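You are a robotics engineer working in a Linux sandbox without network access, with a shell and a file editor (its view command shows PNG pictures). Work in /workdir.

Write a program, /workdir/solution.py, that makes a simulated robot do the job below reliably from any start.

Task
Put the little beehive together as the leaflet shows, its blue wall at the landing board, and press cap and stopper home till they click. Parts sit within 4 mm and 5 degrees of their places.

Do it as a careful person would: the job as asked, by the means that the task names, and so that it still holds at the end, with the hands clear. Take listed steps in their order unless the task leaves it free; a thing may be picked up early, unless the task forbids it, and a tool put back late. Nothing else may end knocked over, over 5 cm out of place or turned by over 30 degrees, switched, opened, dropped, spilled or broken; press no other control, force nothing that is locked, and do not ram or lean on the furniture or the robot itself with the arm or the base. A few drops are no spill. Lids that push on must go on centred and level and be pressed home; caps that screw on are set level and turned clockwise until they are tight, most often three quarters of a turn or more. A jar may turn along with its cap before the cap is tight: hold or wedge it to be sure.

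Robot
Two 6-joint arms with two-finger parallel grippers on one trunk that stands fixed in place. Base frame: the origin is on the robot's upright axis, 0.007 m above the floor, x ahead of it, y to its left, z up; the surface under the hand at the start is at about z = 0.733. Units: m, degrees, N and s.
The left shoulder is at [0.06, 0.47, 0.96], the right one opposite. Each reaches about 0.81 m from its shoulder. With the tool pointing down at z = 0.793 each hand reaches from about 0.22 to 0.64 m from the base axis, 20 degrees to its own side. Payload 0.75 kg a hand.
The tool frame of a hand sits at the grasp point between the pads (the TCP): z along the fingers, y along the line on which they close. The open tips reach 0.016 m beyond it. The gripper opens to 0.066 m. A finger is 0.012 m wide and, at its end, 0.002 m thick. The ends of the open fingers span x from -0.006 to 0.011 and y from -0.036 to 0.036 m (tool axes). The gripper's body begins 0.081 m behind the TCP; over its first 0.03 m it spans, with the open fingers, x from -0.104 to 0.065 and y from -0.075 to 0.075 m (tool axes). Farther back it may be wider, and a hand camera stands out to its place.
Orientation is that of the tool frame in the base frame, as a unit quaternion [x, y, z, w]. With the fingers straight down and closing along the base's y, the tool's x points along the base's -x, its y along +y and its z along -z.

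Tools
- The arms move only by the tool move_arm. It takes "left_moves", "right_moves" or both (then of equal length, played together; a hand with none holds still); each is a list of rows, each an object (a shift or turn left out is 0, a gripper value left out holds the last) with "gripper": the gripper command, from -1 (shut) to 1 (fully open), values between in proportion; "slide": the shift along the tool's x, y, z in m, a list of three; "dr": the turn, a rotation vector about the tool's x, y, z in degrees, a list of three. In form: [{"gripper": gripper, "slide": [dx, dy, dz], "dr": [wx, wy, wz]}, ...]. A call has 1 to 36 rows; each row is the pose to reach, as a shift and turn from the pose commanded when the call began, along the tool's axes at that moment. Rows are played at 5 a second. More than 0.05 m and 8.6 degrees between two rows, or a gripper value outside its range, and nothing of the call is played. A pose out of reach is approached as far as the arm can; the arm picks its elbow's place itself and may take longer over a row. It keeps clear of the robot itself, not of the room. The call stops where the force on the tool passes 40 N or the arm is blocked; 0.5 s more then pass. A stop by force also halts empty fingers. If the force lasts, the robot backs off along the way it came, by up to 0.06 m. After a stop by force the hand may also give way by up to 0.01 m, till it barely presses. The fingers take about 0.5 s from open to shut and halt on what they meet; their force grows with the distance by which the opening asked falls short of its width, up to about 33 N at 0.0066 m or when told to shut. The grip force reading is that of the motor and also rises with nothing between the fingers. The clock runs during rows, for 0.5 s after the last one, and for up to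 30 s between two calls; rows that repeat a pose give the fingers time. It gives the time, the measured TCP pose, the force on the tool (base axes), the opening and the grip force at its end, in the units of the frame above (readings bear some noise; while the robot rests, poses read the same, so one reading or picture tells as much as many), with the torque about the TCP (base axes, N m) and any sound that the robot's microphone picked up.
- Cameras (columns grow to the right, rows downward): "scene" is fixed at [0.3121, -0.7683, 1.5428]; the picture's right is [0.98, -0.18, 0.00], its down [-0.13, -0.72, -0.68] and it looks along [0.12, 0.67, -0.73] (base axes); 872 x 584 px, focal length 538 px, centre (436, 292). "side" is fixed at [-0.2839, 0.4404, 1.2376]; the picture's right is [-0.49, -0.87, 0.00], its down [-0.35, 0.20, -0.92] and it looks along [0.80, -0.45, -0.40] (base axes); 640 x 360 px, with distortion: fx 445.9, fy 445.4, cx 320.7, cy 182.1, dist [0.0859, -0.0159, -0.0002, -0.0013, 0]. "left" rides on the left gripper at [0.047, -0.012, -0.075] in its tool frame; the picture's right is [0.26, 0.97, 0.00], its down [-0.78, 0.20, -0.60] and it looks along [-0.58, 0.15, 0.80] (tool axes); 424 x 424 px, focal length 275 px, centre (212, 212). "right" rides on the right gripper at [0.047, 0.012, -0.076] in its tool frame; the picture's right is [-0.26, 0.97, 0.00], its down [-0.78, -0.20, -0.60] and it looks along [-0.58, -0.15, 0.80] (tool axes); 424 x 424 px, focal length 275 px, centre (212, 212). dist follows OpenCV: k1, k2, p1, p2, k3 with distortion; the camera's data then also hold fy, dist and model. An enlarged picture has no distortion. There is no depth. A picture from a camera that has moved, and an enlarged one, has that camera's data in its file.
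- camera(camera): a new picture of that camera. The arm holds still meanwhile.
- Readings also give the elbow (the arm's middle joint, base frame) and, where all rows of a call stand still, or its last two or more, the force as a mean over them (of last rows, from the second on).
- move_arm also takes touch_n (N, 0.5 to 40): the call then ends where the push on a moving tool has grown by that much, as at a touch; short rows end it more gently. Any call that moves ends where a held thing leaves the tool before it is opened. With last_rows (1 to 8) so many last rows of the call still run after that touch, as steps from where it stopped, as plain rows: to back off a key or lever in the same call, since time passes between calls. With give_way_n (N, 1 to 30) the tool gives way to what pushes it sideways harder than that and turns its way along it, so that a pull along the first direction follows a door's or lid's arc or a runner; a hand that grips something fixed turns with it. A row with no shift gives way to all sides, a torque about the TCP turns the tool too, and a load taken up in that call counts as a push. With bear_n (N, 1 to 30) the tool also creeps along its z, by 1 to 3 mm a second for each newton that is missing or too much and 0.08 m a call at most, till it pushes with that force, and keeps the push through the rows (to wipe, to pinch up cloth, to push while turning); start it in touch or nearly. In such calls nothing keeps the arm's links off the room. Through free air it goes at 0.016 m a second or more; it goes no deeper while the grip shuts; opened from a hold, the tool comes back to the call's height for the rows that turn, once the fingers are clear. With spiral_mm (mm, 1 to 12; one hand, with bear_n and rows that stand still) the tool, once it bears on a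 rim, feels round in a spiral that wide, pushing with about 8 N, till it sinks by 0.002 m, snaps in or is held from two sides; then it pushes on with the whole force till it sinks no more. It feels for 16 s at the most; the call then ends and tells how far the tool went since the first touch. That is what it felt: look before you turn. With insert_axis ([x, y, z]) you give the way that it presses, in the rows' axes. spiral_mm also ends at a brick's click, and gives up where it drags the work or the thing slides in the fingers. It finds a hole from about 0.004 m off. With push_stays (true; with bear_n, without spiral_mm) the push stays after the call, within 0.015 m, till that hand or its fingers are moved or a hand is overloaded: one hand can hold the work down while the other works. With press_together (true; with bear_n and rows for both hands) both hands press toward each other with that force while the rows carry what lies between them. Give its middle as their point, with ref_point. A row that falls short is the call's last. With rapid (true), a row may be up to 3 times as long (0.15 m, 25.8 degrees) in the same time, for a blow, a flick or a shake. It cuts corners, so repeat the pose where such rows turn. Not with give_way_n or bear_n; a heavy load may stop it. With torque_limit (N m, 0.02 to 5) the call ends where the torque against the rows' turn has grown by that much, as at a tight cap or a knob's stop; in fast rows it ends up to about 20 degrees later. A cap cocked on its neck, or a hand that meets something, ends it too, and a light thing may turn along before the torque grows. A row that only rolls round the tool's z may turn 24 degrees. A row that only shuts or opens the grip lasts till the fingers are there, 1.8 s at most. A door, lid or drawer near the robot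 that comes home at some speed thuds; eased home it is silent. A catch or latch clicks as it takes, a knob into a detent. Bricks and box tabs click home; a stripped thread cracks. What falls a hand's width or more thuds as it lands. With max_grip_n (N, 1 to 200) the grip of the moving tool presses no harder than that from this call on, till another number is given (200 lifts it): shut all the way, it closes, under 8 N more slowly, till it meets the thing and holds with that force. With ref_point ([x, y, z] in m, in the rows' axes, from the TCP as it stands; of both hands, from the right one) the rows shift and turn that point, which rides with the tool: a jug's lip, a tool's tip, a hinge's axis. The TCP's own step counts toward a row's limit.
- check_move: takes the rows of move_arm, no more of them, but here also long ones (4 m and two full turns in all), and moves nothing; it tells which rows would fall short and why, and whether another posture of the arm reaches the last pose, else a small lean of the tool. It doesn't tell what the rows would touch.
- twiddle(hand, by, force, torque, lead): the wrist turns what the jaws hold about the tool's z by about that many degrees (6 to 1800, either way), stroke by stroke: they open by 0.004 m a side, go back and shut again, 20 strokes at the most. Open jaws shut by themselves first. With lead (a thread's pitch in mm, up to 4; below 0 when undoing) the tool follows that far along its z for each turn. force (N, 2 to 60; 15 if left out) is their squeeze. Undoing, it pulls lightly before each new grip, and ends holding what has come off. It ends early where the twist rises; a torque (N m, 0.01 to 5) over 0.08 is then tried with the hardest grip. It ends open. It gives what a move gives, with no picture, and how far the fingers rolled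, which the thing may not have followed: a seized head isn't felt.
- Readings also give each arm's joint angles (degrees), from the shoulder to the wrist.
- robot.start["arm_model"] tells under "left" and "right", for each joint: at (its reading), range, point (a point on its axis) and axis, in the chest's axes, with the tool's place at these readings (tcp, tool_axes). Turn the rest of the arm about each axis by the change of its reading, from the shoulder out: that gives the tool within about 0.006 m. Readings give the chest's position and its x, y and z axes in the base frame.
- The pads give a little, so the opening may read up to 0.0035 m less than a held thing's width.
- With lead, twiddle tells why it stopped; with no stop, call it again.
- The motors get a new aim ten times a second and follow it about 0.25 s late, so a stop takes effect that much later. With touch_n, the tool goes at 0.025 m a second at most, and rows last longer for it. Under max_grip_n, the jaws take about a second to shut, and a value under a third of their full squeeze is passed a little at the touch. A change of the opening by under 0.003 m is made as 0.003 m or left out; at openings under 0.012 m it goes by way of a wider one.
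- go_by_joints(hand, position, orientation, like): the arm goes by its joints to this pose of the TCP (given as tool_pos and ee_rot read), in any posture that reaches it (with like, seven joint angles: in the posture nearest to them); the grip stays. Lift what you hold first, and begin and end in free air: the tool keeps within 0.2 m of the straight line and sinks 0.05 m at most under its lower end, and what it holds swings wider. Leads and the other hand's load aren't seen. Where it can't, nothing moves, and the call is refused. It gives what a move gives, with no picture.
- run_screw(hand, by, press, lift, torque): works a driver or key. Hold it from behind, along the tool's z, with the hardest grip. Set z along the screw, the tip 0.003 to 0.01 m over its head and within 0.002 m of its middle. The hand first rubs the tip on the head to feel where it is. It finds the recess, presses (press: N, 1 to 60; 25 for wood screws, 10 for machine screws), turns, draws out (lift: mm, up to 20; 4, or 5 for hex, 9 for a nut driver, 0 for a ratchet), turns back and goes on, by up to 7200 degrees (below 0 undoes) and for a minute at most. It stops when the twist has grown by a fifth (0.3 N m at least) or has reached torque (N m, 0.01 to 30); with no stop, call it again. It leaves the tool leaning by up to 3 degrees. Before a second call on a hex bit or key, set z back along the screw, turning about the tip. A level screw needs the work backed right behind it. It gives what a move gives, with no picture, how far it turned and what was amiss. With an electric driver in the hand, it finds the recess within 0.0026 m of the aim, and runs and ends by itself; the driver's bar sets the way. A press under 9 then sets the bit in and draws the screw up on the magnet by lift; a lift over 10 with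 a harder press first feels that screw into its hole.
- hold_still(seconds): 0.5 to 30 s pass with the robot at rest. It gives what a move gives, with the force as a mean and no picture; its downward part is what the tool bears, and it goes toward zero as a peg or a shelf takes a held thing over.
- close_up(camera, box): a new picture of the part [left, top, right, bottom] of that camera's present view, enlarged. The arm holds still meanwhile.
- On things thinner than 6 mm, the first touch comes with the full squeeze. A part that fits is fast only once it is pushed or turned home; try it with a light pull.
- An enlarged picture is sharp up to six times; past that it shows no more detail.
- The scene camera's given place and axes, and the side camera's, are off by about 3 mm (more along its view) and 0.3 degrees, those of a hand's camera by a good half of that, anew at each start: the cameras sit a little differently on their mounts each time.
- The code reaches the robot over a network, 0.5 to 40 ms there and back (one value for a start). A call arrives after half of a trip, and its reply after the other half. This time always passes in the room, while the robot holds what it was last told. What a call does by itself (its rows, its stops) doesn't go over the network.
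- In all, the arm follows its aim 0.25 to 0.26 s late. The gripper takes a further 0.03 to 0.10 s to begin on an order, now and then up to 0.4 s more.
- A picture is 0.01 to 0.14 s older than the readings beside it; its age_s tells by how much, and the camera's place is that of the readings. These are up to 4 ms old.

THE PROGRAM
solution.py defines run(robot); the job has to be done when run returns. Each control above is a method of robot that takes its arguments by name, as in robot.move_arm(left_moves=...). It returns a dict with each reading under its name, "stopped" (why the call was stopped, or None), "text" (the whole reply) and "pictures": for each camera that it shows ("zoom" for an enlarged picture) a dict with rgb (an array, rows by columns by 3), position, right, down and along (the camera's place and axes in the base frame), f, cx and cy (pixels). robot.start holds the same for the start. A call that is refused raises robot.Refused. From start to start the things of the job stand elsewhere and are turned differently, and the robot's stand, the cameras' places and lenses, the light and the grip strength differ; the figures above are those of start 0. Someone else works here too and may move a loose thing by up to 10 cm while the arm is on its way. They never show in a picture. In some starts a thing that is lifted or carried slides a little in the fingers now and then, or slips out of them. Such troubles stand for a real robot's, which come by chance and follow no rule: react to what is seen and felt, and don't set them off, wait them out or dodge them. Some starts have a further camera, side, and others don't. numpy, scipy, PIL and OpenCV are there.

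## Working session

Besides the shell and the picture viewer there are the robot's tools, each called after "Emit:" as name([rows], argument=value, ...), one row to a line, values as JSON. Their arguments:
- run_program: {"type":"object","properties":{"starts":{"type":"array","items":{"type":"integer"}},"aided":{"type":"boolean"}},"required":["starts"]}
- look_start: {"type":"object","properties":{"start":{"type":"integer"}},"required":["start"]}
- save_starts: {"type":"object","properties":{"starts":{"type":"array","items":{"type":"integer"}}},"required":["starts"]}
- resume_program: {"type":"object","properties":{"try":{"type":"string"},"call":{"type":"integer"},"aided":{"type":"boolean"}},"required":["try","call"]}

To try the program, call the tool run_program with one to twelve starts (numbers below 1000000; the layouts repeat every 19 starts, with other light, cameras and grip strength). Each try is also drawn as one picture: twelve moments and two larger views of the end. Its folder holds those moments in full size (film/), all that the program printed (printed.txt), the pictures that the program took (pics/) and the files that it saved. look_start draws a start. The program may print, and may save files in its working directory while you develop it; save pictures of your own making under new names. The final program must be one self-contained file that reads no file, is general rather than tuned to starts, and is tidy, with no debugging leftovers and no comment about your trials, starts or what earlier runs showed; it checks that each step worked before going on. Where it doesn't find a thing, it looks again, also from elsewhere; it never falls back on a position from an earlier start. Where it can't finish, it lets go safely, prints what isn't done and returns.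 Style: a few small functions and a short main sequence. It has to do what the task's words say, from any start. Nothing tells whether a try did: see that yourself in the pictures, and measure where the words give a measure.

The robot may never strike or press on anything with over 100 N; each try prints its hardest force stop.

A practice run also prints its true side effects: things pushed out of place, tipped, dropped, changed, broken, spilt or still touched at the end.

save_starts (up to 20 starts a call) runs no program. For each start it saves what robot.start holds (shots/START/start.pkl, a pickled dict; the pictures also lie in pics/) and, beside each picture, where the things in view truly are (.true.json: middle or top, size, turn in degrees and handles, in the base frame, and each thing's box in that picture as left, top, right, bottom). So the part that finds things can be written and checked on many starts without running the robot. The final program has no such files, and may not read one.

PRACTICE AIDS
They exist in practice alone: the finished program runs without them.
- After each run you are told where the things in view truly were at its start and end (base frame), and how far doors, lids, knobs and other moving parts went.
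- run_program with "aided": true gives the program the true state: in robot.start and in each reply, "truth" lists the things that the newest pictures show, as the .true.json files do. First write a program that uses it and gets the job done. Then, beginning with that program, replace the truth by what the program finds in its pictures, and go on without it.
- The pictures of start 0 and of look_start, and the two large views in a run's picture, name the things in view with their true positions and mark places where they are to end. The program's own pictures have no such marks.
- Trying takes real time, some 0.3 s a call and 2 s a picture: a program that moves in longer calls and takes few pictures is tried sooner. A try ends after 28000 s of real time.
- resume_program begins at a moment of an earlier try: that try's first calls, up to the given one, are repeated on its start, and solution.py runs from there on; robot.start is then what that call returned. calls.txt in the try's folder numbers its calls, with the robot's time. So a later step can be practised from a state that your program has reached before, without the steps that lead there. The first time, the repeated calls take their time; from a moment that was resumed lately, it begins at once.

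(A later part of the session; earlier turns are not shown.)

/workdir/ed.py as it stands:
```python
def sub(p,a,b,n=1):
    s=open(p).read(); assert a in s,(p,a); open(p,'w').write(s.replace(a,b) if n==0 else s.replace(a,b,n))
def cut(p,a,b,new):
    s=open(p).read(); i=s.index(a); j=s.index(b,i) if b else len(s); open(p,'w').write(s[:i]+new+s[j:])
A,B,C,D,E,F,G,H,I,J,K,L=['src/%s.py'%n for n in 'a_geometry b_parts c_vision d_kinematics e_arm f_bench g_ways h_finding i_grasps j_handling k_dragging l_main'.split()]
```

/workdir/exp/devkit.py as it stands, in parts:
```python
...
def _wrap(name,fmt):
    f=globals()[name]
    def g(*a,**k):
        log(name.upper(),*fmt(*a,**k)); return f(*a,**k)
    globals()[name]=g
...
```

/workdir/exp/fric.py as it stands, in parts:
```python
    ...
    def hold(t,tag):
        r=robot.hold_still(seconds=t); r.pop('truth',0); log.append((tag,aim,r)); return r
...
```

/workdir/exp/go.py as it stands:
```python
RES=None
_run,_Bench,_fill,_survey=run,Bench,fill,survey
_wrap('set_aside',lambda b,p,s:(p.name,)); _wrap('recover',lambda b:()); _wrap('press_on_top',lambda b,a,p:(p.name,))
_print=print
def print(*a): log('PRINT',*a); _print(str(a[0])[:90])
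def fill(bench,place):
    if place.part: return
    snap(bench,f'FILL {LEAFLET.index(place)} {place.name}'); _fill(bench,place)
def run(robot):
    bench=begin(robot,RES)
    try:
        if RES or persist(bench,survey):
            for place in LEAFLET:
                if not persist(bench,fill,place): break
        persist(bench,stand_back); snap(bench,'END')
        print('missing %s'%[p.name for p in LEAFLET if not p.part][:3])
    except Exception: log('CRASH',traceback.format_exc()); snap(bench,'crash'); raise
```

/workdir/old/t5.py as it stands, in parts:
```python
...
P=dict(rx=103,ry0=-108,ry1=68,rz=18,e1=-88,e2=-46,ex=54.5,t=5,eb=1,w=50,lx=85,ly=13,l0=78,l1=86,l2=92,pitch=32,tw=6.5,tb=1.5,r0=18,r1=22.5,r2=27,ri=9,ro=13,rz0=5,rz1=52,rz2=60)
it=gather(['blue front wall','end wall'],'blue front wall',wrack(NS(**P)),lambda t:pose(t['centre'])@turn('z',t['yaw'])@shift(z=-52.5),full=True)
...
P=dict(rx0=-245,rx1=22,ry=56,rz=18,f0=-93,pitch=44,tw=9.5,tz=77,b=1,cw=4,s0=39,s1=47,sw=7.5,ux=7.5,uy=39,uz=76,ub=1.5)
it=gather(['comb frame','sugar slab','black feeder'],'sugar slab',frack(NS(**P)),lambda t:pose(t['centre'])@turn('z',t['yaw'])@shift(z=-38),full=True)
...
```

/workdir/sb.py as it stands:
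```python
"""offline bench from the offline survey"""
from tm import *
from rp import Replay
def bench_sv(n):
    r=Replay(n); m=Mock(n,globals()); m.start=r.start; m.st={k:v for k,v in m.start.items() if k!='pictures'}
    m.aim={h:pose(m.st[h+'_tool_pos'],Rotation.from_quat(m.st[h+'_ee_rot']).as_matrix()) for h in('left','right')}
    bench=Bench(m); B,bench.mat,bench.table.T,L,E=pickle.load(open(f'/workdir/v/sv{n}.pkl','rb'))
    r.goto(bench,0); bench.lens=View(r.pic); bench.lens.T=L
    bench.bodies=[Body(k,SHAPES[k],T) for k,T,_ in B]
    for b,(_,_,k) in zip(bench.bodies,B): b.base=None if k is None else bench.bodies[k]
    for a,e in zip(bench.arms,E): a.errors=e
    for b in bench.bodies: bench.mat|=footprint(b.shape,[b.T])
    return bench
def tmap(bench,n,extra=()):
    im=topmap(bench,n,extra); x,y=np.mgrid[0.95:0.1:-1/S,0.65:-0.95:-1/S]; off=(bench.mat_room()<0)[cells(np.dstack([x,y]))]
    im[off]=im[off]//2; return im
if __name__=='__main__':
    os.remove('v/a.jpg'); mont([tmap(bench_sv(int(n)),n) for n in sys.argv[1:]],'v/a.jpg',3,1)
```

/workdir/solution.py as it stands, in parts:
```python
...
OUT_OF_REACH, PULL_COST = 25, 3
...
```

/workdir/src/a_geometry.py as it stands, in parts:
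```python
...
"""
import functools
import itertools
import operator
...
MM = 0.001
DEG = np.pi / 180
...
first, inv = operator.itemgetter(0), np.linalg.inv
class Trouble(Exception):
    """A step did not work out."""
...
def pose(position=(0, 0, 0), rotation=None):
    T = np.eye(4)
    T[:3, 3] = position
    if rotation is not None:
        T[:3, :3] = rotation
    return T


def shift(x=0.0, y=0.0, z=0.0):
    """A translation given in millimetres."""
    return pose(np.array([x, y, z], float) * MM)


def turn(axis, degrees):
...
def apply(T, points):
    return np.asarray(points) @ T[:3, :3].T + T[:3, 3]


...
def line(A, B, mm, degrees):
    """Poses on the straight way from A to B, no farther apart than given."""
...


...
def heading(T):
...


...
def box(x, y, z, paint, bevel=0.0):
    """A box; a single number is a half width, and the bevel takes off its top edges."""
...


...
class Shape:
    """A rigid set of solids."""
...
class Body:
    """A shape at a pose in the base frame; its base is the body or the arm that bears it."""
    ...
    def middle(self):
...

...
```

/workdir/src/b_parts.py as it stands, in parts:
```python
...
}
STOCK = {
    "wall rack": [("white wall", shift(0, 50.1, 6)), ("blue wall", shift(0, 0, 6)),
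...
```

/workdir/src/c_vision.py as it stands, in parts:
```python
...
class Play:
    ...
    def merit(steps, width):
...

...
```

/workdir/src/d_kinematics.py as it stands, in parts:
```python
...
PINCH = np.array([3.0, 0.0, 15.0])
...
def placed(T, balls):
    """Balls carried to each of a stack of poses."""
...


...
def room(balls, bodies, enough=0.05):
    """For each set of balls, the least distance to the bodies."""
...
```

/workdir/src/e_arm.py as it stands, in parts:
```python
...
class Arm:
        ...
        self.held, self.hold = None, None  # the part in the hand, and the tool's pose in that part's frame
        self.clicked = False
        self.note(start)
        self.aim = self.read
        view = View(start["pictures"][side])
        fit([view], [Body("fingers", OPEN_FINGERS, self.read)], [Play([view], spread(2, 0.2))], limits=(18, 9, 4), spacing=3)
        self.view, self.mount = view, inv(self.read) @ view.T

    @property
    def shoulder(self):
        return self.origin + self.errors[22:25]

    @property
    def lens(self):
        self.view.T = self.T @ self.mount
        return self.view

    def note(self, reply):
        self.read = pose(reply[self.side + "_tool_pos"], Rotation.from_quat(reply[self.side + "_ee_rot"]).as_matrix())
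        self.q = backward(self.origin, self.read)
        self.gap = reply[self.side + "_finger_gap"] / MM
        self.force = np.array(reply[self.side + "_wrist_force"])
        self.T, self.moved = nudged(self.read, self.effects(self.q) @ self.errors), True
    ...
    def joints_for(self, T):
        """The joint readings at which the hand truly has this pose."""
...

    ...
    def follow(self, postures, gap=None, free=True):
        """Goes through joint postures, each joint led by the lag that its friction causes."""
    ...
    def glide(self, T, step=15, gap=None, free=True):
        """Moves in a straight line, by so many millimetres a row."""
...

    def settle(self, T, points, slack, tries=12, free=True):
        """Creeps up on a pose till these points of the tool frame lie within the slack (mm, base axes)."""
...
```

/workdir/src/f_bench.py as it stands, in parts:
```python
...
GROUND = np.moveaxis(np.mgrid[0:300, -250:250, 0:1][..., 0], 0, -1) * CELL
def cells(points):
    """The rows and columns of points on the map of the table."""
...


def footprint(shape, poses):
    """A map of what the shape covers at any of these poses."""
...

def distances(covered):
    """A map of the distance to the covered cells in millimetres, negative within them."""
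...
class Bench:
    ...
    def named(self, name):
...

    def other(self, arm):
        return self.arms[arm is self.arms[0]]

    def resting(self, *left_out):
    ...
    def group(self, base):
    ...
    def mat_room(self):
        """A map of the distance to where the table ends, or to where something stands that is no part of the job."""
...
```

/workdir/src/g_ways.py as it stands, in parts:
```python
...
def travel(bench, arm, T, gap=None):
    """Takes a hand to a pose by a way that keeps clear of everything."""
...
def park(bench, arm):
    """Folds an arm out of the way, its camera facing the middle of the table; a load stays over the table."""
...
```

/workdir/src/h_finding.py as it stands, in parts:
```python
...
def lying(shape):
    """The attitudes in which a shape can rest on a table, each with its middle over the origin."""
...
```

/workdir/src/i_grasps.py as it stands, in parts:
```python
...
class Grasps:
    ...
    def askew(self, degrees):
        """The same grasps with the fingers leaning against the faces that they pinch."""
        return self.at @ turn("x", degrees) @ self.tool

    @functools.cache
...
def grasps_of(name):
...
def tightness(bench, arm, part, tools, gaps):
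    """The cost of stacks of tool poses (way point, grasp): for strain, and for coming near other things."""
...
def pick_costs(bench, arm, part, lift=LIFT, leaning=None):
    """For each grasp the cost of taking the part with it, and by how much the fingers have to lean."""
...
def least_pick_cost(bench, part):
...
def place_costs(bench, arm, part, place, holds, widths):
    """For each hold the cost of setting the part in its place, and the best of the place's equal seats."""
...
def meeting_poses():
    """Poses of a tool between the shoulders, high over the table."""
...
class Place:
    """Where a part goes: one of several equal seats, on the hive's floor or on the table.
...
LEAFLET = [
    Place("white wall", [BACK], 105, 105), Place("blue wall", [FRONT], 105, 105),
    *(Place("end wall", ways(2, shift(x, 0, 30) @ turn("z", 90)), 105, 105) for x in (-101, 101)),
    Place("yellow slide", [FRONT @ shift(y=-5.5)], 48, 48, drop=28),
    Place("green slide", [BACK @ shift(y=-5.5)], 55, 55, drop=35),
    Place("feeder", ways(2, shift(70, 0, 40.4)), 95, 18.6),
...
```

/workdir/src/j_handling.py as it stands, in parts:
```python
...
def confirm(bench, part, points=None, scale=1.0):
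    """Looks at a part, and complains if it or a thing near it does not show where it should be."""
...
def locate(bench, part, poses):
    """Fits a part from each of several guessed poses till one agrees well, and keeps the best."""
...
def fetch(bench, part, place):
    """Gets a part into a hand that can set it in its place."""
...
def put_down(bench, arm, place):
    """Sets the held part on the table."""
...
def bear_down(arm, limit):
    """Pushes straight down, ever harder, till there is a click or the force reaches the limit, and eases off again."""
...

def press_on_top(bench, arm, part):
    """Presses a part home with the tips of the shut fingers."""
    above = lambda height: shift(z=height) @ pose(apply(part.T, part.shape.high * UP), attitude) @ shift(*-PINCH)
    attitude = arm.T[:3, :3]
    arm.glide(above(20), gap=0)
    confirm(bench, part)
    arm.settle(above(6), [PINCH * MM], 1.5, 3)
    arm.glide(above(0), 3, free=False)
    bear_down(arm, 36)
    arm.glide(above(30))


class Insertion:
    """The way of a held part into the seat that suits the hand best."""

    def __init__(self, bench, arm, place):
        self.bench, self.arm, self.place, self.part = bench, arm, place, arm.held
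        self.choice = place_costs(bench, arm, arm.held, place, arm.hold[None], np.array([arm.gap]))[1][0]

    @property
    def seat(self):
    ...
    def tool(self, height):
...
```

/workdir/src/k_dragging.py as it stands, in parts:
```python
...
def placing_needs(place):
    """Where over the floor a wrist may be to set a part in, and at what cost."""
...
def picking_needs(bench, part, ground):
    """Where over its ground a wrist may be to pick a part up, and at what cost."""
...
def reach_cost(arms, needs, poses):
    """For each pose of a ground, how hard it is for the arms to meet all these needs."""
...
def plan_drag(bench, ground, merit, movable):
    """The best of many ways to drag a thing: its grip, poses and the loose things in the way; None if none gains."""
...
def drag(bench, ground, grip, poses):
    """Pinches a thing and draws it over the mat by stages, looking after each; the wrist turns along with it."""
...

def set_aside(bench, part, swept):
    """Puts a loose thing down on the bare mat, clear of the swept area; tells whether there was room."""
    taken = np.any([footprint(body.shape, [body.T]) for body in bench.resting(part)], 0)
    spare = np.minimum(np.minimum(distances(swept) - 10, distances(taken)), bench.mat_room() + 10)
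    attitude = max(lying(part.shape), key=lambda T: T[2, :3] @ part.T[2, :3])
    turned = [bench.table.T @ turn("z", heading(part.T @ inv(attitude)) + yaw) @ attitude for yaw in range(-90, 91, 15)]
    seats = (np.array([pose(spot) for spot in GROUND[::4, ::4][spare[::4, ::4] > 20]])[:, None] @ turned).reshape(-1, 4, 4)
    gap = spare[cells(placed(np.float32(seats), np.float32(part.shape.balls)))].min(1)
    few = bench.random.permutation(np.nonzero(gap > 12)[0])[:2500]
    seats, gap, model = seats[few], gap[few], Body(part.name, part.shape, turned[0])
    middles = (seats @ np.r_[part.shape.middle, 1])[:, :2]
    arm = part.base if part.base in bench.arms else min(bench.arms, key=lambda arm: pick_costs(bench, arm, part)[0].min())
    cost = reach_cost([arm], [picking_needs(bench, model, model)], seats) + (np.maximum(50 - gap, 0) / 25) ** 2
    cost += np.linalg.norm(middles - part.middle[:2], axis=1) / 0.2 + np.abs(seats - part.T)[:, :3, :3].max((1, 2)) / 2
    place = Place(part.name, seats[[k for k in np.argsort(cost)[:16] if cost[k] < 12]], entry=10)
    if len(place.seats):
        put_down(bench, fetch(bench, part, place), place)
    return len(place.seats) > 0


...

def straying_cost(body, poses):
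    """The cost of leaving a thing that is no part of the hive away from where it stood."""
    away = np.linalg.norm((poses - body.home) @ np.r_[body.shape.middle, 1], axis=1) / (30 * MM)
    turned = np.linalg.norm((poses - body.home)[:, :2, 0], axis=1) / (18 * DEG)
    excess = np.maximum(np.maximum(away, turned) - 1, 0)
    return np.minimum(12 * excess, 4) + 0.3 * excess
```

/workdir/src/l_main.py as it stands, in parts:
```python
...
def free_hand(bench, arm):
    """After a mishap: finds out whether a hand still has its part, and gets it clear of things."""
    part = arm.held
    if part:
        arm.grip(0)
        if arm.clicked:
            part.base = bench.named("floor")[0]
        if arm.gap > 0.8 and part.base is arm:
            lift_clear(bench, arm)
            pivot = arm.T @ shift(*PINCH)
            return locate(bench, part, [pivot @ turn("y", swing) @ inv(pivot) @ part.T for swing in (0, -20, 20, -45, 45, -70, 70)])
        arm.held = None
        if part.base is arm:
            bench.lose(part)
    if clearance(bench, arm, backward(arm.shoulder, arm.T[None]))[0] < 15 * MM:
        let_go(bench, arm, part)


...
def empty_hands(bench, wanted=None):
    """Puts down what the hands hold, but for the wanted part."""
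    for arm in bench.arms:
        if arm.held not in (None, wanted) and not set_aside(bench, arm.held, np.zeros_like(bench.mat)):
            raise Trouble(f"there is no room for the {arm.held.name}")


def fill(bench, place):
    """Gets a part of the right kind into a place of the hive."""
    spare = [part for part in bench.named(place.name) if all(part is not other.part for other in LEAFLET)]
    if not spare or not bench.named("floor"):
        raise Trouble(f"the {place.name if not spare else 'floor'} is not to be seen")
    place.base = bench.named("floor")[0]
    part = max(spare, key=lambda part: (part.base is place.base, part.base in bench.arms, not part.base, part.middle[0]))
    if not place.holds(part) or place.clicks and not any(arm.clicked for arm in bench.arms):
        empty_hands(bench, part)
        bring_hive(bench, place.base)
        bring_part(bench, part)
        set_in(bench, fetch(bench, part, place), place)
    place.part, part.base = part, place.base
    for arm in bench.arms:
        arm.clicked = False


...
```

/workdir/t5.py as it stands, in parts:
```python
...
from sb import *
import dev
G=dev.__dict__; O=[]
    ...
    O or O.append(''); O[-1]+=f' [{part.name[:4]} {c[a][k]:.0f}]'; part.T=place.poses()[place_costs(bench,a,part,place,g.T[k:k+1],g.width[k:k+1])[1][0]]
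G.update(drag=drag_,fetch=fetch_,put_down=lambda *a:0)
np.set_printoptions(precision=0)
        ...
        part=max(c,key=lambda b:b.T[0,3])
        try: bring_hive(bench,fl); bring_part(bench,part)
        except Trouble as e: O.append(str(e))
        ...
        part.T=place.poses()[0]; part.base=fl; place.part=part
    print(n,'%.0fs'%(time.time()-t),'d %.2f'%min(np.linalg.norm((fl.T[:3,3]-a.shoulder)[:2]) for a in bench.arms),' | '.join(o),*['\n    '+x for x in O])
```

View /workdir/v/a.jpg

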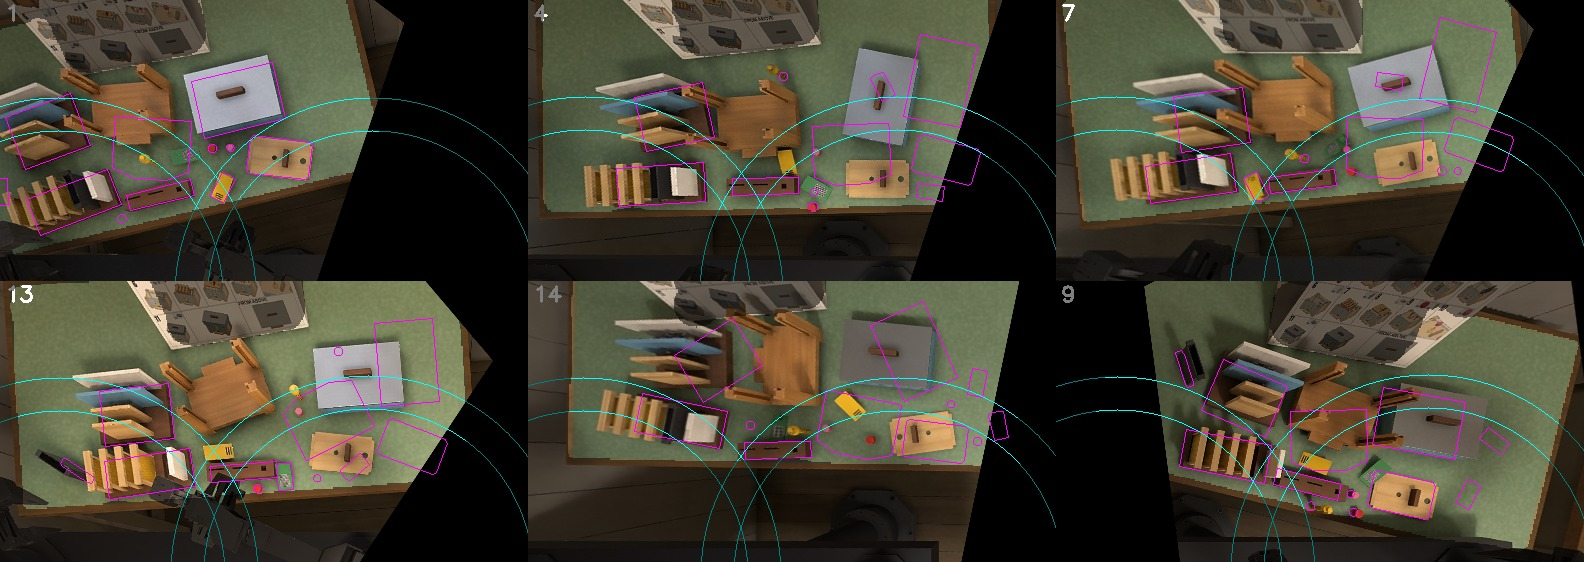

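```bash
cd /workdir && python3 - <<'E'
from ed import *
sub(I,'''        return self.at @ turn("x", degrees) @ self.tool
''','''        tools = self.tool.copy()
        tools[:, 1, 3] -= 6 * MM * tools[:, 2, 2] * np.sin(degrees * DEG)
        return self.at @ turn("x", degrees) @ tools
''')
cut(J,'def press_on_top','class Insertion','''def top_of(part):
    """The point of a part's surface straight over its middle."""
    column = np.r_[part.middle, 0] + np.outer(np.arange(60, -60, -0.25) * MM, (0, 0, 1, 0))
    return column[np.argmax(room(column[:, None], [part]) <= 0), :3]


def touch_top(bench, arm, part, attitude):
    """Sets the tips of the shut fingers on top of a part."""
    above = lambda height: shift(z=height) @ pose(top_of(part), attitude) @ shift(*-PINCH)
    travel(bench, arm, above(25))
    arm.grip(0)
    confirm(bench, part, scale=2)
    arm.settle(above(8), [PINCH * MM], 1.5, 4)
    arm.glide(above(0), 3, free=False)


''')
sub(J,"        press_on_top(bench, arm, part)\n","""        touch_top(bench, arm, part, arm.T[:3, :3])
        bear_down(arm, 36)
        arm.glide(shift(z=30) @ arm.T)
""")
sub('exp/go.py',"_wrap('press_on_top',lambda b,a,p:(p.name,))","_wrap('touch_top',lambda b,a,p,t:(p.name,t[:,2]))")
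sub('exp/go.py',"lambda b,p,s:(p.name,)","lambda b,p,*s:(p.name,)")
cut(K,'def set_aside','def straying_cost','''def later_pick_cost(bench, part, site):
    """How hard a part will be to pick up once the hive stands at this site."""
    later = copy.copy(bench)
    later.bodies = [Body("hive", HIVE, site), *(body for body in bench.bodies if body.name not in ("floor", part.name))]
    return least_pick_cost(later, part)


def free_seats(bench, arm, part, swept):
    """Poses on the bare mat, clear of the swept area and apart from each other, that suit a part, with their costs."""
    taken = np.any([footprint(body.shape, [body.T]) for body in bench.resting(part)], 0)
    spare = np.minimum(np.minimum(distances(swept) - 10, distances(taken)), bench.mat_room())
    attitude = max(lying(part.shape), key=lambda T: T[2, :3] @ part.T[2, :3])
    turned = [bench.table.T @ turn("z", heading(part.T @ inv(attitude)) + yaw) @ attitude for yaw in range(-90, 91, 15)]
    seats = (np.array([pose(spot) for spot in GROUND[::4, ::4][spare[::4, ::4] > 20]])[:, None] @ turned).reshape(-1, 4, 4)
    gap = spare[cells(placed(np.float32(seats), np.float32(part.shape.balls)))].min(1)
    few = bench.random.permutation(np.nonzero(gap > 12)[0])[:3000]
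    seats, gap, model = seats[few], gap[few], Body(part.name, part.shape, turned[0])
    cost = reach_cost([arm], [picking_needs(bench, model, model)], seats) + (np.maximum(50 - gap, 0) / 25) ** 2
    cost += np.linalg.norm((seats - part.T) * [0.3, 0.3, 0.3, 4], axis=(1, 2))
    while cost.min(initial=np.inf) < 15:
        k = cost.argmin()
        yield cost[k], seats[k]
        cost[np.linalg.norm((seats - seats[k]) * ([part.shape.radius / 2] * 3 + [1]), axis=(1, 2)) < 40 * MM] = np.inf


def set_aside(bench, part, swept, site):
    """Puts a loose thing down where it can be fetched from later; tells whether there was such a spot."""
    if part.base in bench.arms:
        arm, holds, widths, picks = part.base, part.base.hold[None], np.array([part.base.gap]), np.zeros(1)
    else:
        arm, picks = min(((arm, pick_costs(bench, arm, part)[0]) for arm in bench.arms), key=lambda item: item[1].min())
        holds, widths, picks = (values[picks < picks.min() + 6] for values in (grasps_of(part.name).T, grasps_of(part.name).width, picks))
    best = (np.inf, None)
    for cost, seat in itertools.islice(free_seats(bench, arm, part, swept), 40 if len(picks) else 0):
        if cost < best[0]:
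            place = Place(part.name, [seat], entry=10)
            cost += (picks + place_costs(bench, arm, part, place, holds, widths)[0]).min() - picks.min()
            best = min(best, (cost + later_pick_cost(bench, Body(part.name, part.shape, seat), site), place), key=first)
    if best[1]:
        put_down(bench, fetch(bench, part, best[1]), best[1])
    return best[1] is not None


def fetch_hemmed_in(bench, swept, site):
    """Moves the loose parts that would be much harder to get at once the hive stands at this site."""
    for part in bench.loose():
        if later_pick_cost(bench, part, site) > least_pick_cost(bench, part) + 5:
            set_aside(bench, part, swept, site)


def bring(bench, ground, merit, enough=PULL_COST):
    """Drags a thing, in as many pulls as are of use, to where its pose has the least cost."""
    movable = bench.loose()
    for _ in range(6):
        if merit(ground.T[None])[0] < enough or not (plan := plan_drag(bench, ground, merit, movable)):
            break
        grip, poses, loose = plan
        swept, site = footprint(ground.shape, poses), poses[-1] if ground is bench.floor else bench.floor.T
        for part in sorted(loose, key=lambda body: (body.shape.radius < 0.1, body.name == "roof", least_pick_cost(bench, body))):
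            if not set_aside(bench, part, swept, site):
                movable.remove(part)
                break
        else:
            if ground is bench.floor:
                fetch_hemmed_in(bench, swept, site)
            drag(bench, ground, grip, poses)


def bring_hive(bench):
    """Sees to it that the arms get to the hive's empty places, and to the parts round it."""
    floor, needs = bench.floor, [placing_needs(place) for place in LEAFLET if not place.part]
    bare = len(bench.group(floor)) == 1
    bring(bench, floor, lambda poses: 1.5 * reach_cost(bench.arms, needs, poses), 22 if bare else 1.5 * OUT_OF_REACH)
    if bare:
        fetch_hemmed_in(bench, footprint(floor.shape, [floor.T]), floor.T)


def draw_clear(bench, part):
    """Presses on a flat part that the fingers cannot get round, and draws it to where they can."""
    others, mat, ends = bench.resting(part), bench.mat_room(), []
    for length, angle in itertools.product((25, 45, 70), range(0, 360, 30)):
        way = np.array(line(part.T, shift(*turn("z", angle)[:3, 0] * length) @ part.T, 5, 5))
        spare = room(placed(np.array([part.T, *way]), part.shape.balls), others, 5 * MM)
        if spare.min() > spare[0] - MM and mat[cells(apply(way[-1], part.shape.middle))] > 15:
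            moved = Body(part.name, part.shape, way[-1])
            ends.append((later_pick_cost(bench, moved, bench.floor.T) + length / 100, way[-1] @ inv(part.T)))
    cost, step = min(ends, key=first, default=(np.inf, None))
    if cost + PULL_COST < least_pick_cost(bench, part):
        tools = np.array([pose(top_of(part), T[:3, :3]) @ shift(*-PINCH) for T in meeting_poses()[:300]])
        costs = np.array([tightness(bench, arm, part, np.array([tools, step @ tools, shift(z=30) @ tools]), np.zeros(len(tools)))
                          for arm in bench.arms]) + 5 * (1 + tools[:, 2, 2])
        if np.isfinite(costs.min()):
            arm = bench.arms[costs.min(1).argmin()]
            park(bench, bench.other(arm))
            touch_top(bench, arm, part, tools[costs.min(0).argmin(), :3, :3])
            pressed = shift(z=-6) @ arm.T
            arm.follow([arm.joints_for(T) for T in (pressed, *line(pressed, step @ pressed, 5, 5))], free=False)
            arm.glide(shift(z=30) @ arm.T)
            locate(bench, part, line(part.T, step @ part.T, 15, 5)[::-1])


def bring_part(bench, part):
    """Gets a part to where it can be picked up; the wall rack goes back to its place before its last wall is taken."""
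    ground = part.base or part
    if ground not in bench.arms and ground.name in ("wall rack", "roof"):
        stock = bench.group(ground)[1:] or [part]
        needs = [picking_needs(bench, body, ground) for body in stock]
        weight = 0 if ground is part else 1 if len(stock) > 1 else 30
        bring(bench, ground, lambda poses: reach_cost(bench.arms, needs, poses) + weight * straying_cost(ground, poses))
    if not part.base and least_pick_cost(bench, part) > 8:
        draw_clear(bench, part)


''')
sub(A,"import functools\n","import copy\nimport functools\n")
sub(B,"STOCK = {",'HIVE = Shape([box(115, 82, (0, 135), "oak")])\nSTOCK = {')
sub(F,'''    def other(self''','''    @property
    def floor(self):
        if not self.named("floor"):
            raise Trouble("the hive's floor is not to be seen")
        return self.named("floor")[0]

    def other(self''')
sub(L,'bench.named("floor")[0]','bench.floor',0)
sub(L,'''    if not spare or not bench.named("floor"):
        raise Trouble(f"the {place.name if not spare else 'floor'} is not to be seen")
''','''    if not spare:
        raise Trouble(f"the {place.name} is not to be seen")
''')
sub(L,"bring_hive(bench, place.base)","bring_hive(bench)")
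sub(L,"np.zeros_like(bench.mat)):","footprint(HIVE, [bench.floor.T]), bench.floor.T):")
sub('t5.py',"bring_hive(bench,fl)","bring_hive(bench)")
sub('t5.py',"G.update(drag=","def loc_(b,p,P): O.append('draw %s %s'%(p.name,(P[0]-p.T)[:2,3]*1e3)); p.T=P[0]\nG.update(locate=loc_,touch_top=lambda *a:0,park=lambda *a:0,drag=")
sub('t5.py',"*['\\n    '+x for x in O]","*['\\n    '+re.sub(r\"cost \\S+ merit | from \\S+|\\['.*'\\]|\\[\\]|\\.(?=[ \\]])\",'',' '.join(x.split())) for x in O]")
sub('t5.py',"import dev","import dev,re")
E
./par t5.py | cut -c1-220
```

```text
0 18s d 0.48  
    floor 22.1 [ -67 -267 -5] 20  [crow 0] [roof 5] 
    floor 18.0 [ -84 -281 -4] 20  [yell 0] [cap 1] right
1 16s d 0.54  
    floor 41.6 [-42 19 12] 4  [cage 0] [gree 1] left 
    floor 29.8 [-32 -20 -18] 5  [cage 0] left 
    draw roof [-61 -35]
2 15s d 0.50  
    wall rack 8.4 [-53 9 -20] 5  right 
    wall rack 2.4 [ 24 -14 4] 2  left
3 19s d 0.45  
    floor 13.2 [ -81 -262 21] 20  [roof 0] right 
    wall rack 8.9 [ 46 110 -62] 14  left 
    wall rack 0.1 [-54 -91 57] 13  left
4 14s d 0.46 cage inf>1 
    floor 13.6 [ -81 -269 -2] 20  [crow 0] [roof 1] [gree 0] [yell 0] [cap 1] right
5 29s d 0.50  
    floor 19.7 [-130 -68 -33] 13  [cage 0] [yell 0] [cap 1] right 
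    wall rack 6.8 [ 6 97 -50] 12  left 
    wall rack 1.5 [-15 -73 34] 8  left
6 31s d 0.52  
    floor 25.0 [-77 -68 -28] 10  [gree 1] right 
    wall rack 6.5 [ 20 103 -53] 12  left 
    wall rack 1.1 [-44 -91 39] 10  left 
    draw yellow slide [-22 12]
7 11s d 0.48  
    floor 16.7 [-106 -264 -4] 20  [crow 0] [roof 3] [stop 1] [gree 3] [cap 1] [gree 2] right
8 22s d 0.44  
    floor 22.3 [ -92 -262 4] 20  [crow 0] [roof 1] [cap 1] right 
    floor 12.8 [-52 -34 -13] 5  [cap 1] right 
    wall rack 3.7 [-27 11 14] 3  left
9 24s d 0.51 white 5>1 | blue  11>0 
    floor 21.5 [-70 -7 21] 7  [gree 1] [yell 1] right 
    wall rack 11.5 [-29 1 -4] 2  left
10 31s d 0.50  
    floor 28.4 [-50 -37 13] 5  [cage 0] [cap 1] right 
    floor 20.5 [-7 -2 -4] 1  right 
    wall rack 6.0 [-21 109 24] 8  left 
    wall rack 131.1 [ 24 -30 16] 4  left
11 20s d 0.42 white 9>0 | blue  5>0 | end w inf>0 | end w inf>0 
    floor 12.7 [-170 -188 19] 18  [roof 0] [yell 1] right 
    wall rack 186.4 [ 22 24 -18] 4  left 
    wall rack 130.6 [ 37 18 -22] 5  left 
    wall rack 39.7 [ 10 21 -14] 3  left 
    wall rack 20.0 [ -2 28 -14] 3  left
12 17s d 0.44  
    floor 12.7 [-37 -97 -1] 7  [yell 0] [stop 1] right
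13 15s d 0.48  
    floor 17.8 [ -65 -291 7] 20  [crow 0] [roof 1] [cage 0] [cap 1] [yell 1] right
14 20s d 0.52 white 8>0 
    floor 28.3 [-135 -139 62] 20  [roof 9] [stop 0] [yell 0] [cage 0] [gree 1] [cap 1] right 
    wall rack 61.5 [ 2 -31 18] 4  left 
    wall rack 24.7 [ -6 -21 7] 2  left 
    wall rack 18.5 [-5 -7 5] 1  left 
    wall rack 1.5 [ -6 37 -23] 5  left
15 24s d 0.46  
    floor 13.3 [-93 -49 14] 8  [cage 0] [cap 1] right 
    wall rack 5.4 [ 30 80 -49] 11  left 
    wall rack 0.0 [-21 -58 31] 7  left
16 14s d 0.45  
    floor 13.1 [-159 -233 -25] 20  [crow 0] [roof 0] [gree 1] [cap 1] right 
    wall rack 4.5 [ 2 -25 14] 3  left
17 18s d 0.43  
    floor 12.8 [ -93 -264 5] 20  [crow 0] [roof 2] [gree 1] [cap 1] right 
    wall rack 1.2 [-24 21 13] 3  left
18 11s d 0.49 white inf>0 | blue  inf>0 | end w inf>0 | end w inf>0 
    floor 18.2 [-107 -66 45] 16  [cap 1] right
```

```bash
cd /workdir && wc -l src/*.py && ls
```

```text
   178 src/a_geometry.py
   107 src/b_parts.py
   215 src/c_vision.py
   128 src/d_kinematics.py
   176 src/e_arm.py
   163 src/f_bench.py
    65 src/g_ways.py
   257 src/h_finding.py
   220 src/i_grasps.py
   228 src/j_handling.py
   260 src/k_dragging.py
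    78 src/l_main.py
  2075 total
build.py
calib.py
dev.py
ed.py
exp
fo.py
fw.py
lay.py
lb.py
lg
lk.py
lq
mock.py
mock2.py
mont.py
old
par
pics
rp.py
runs
sb.py
shots
solution.py
src
start0
t1.py
t10.py
t2.py
t3.py
t4.py
t5.py
t6.py
t7.py
t8.py
t9.py
tm.py
tr.py
v
zo.py
```

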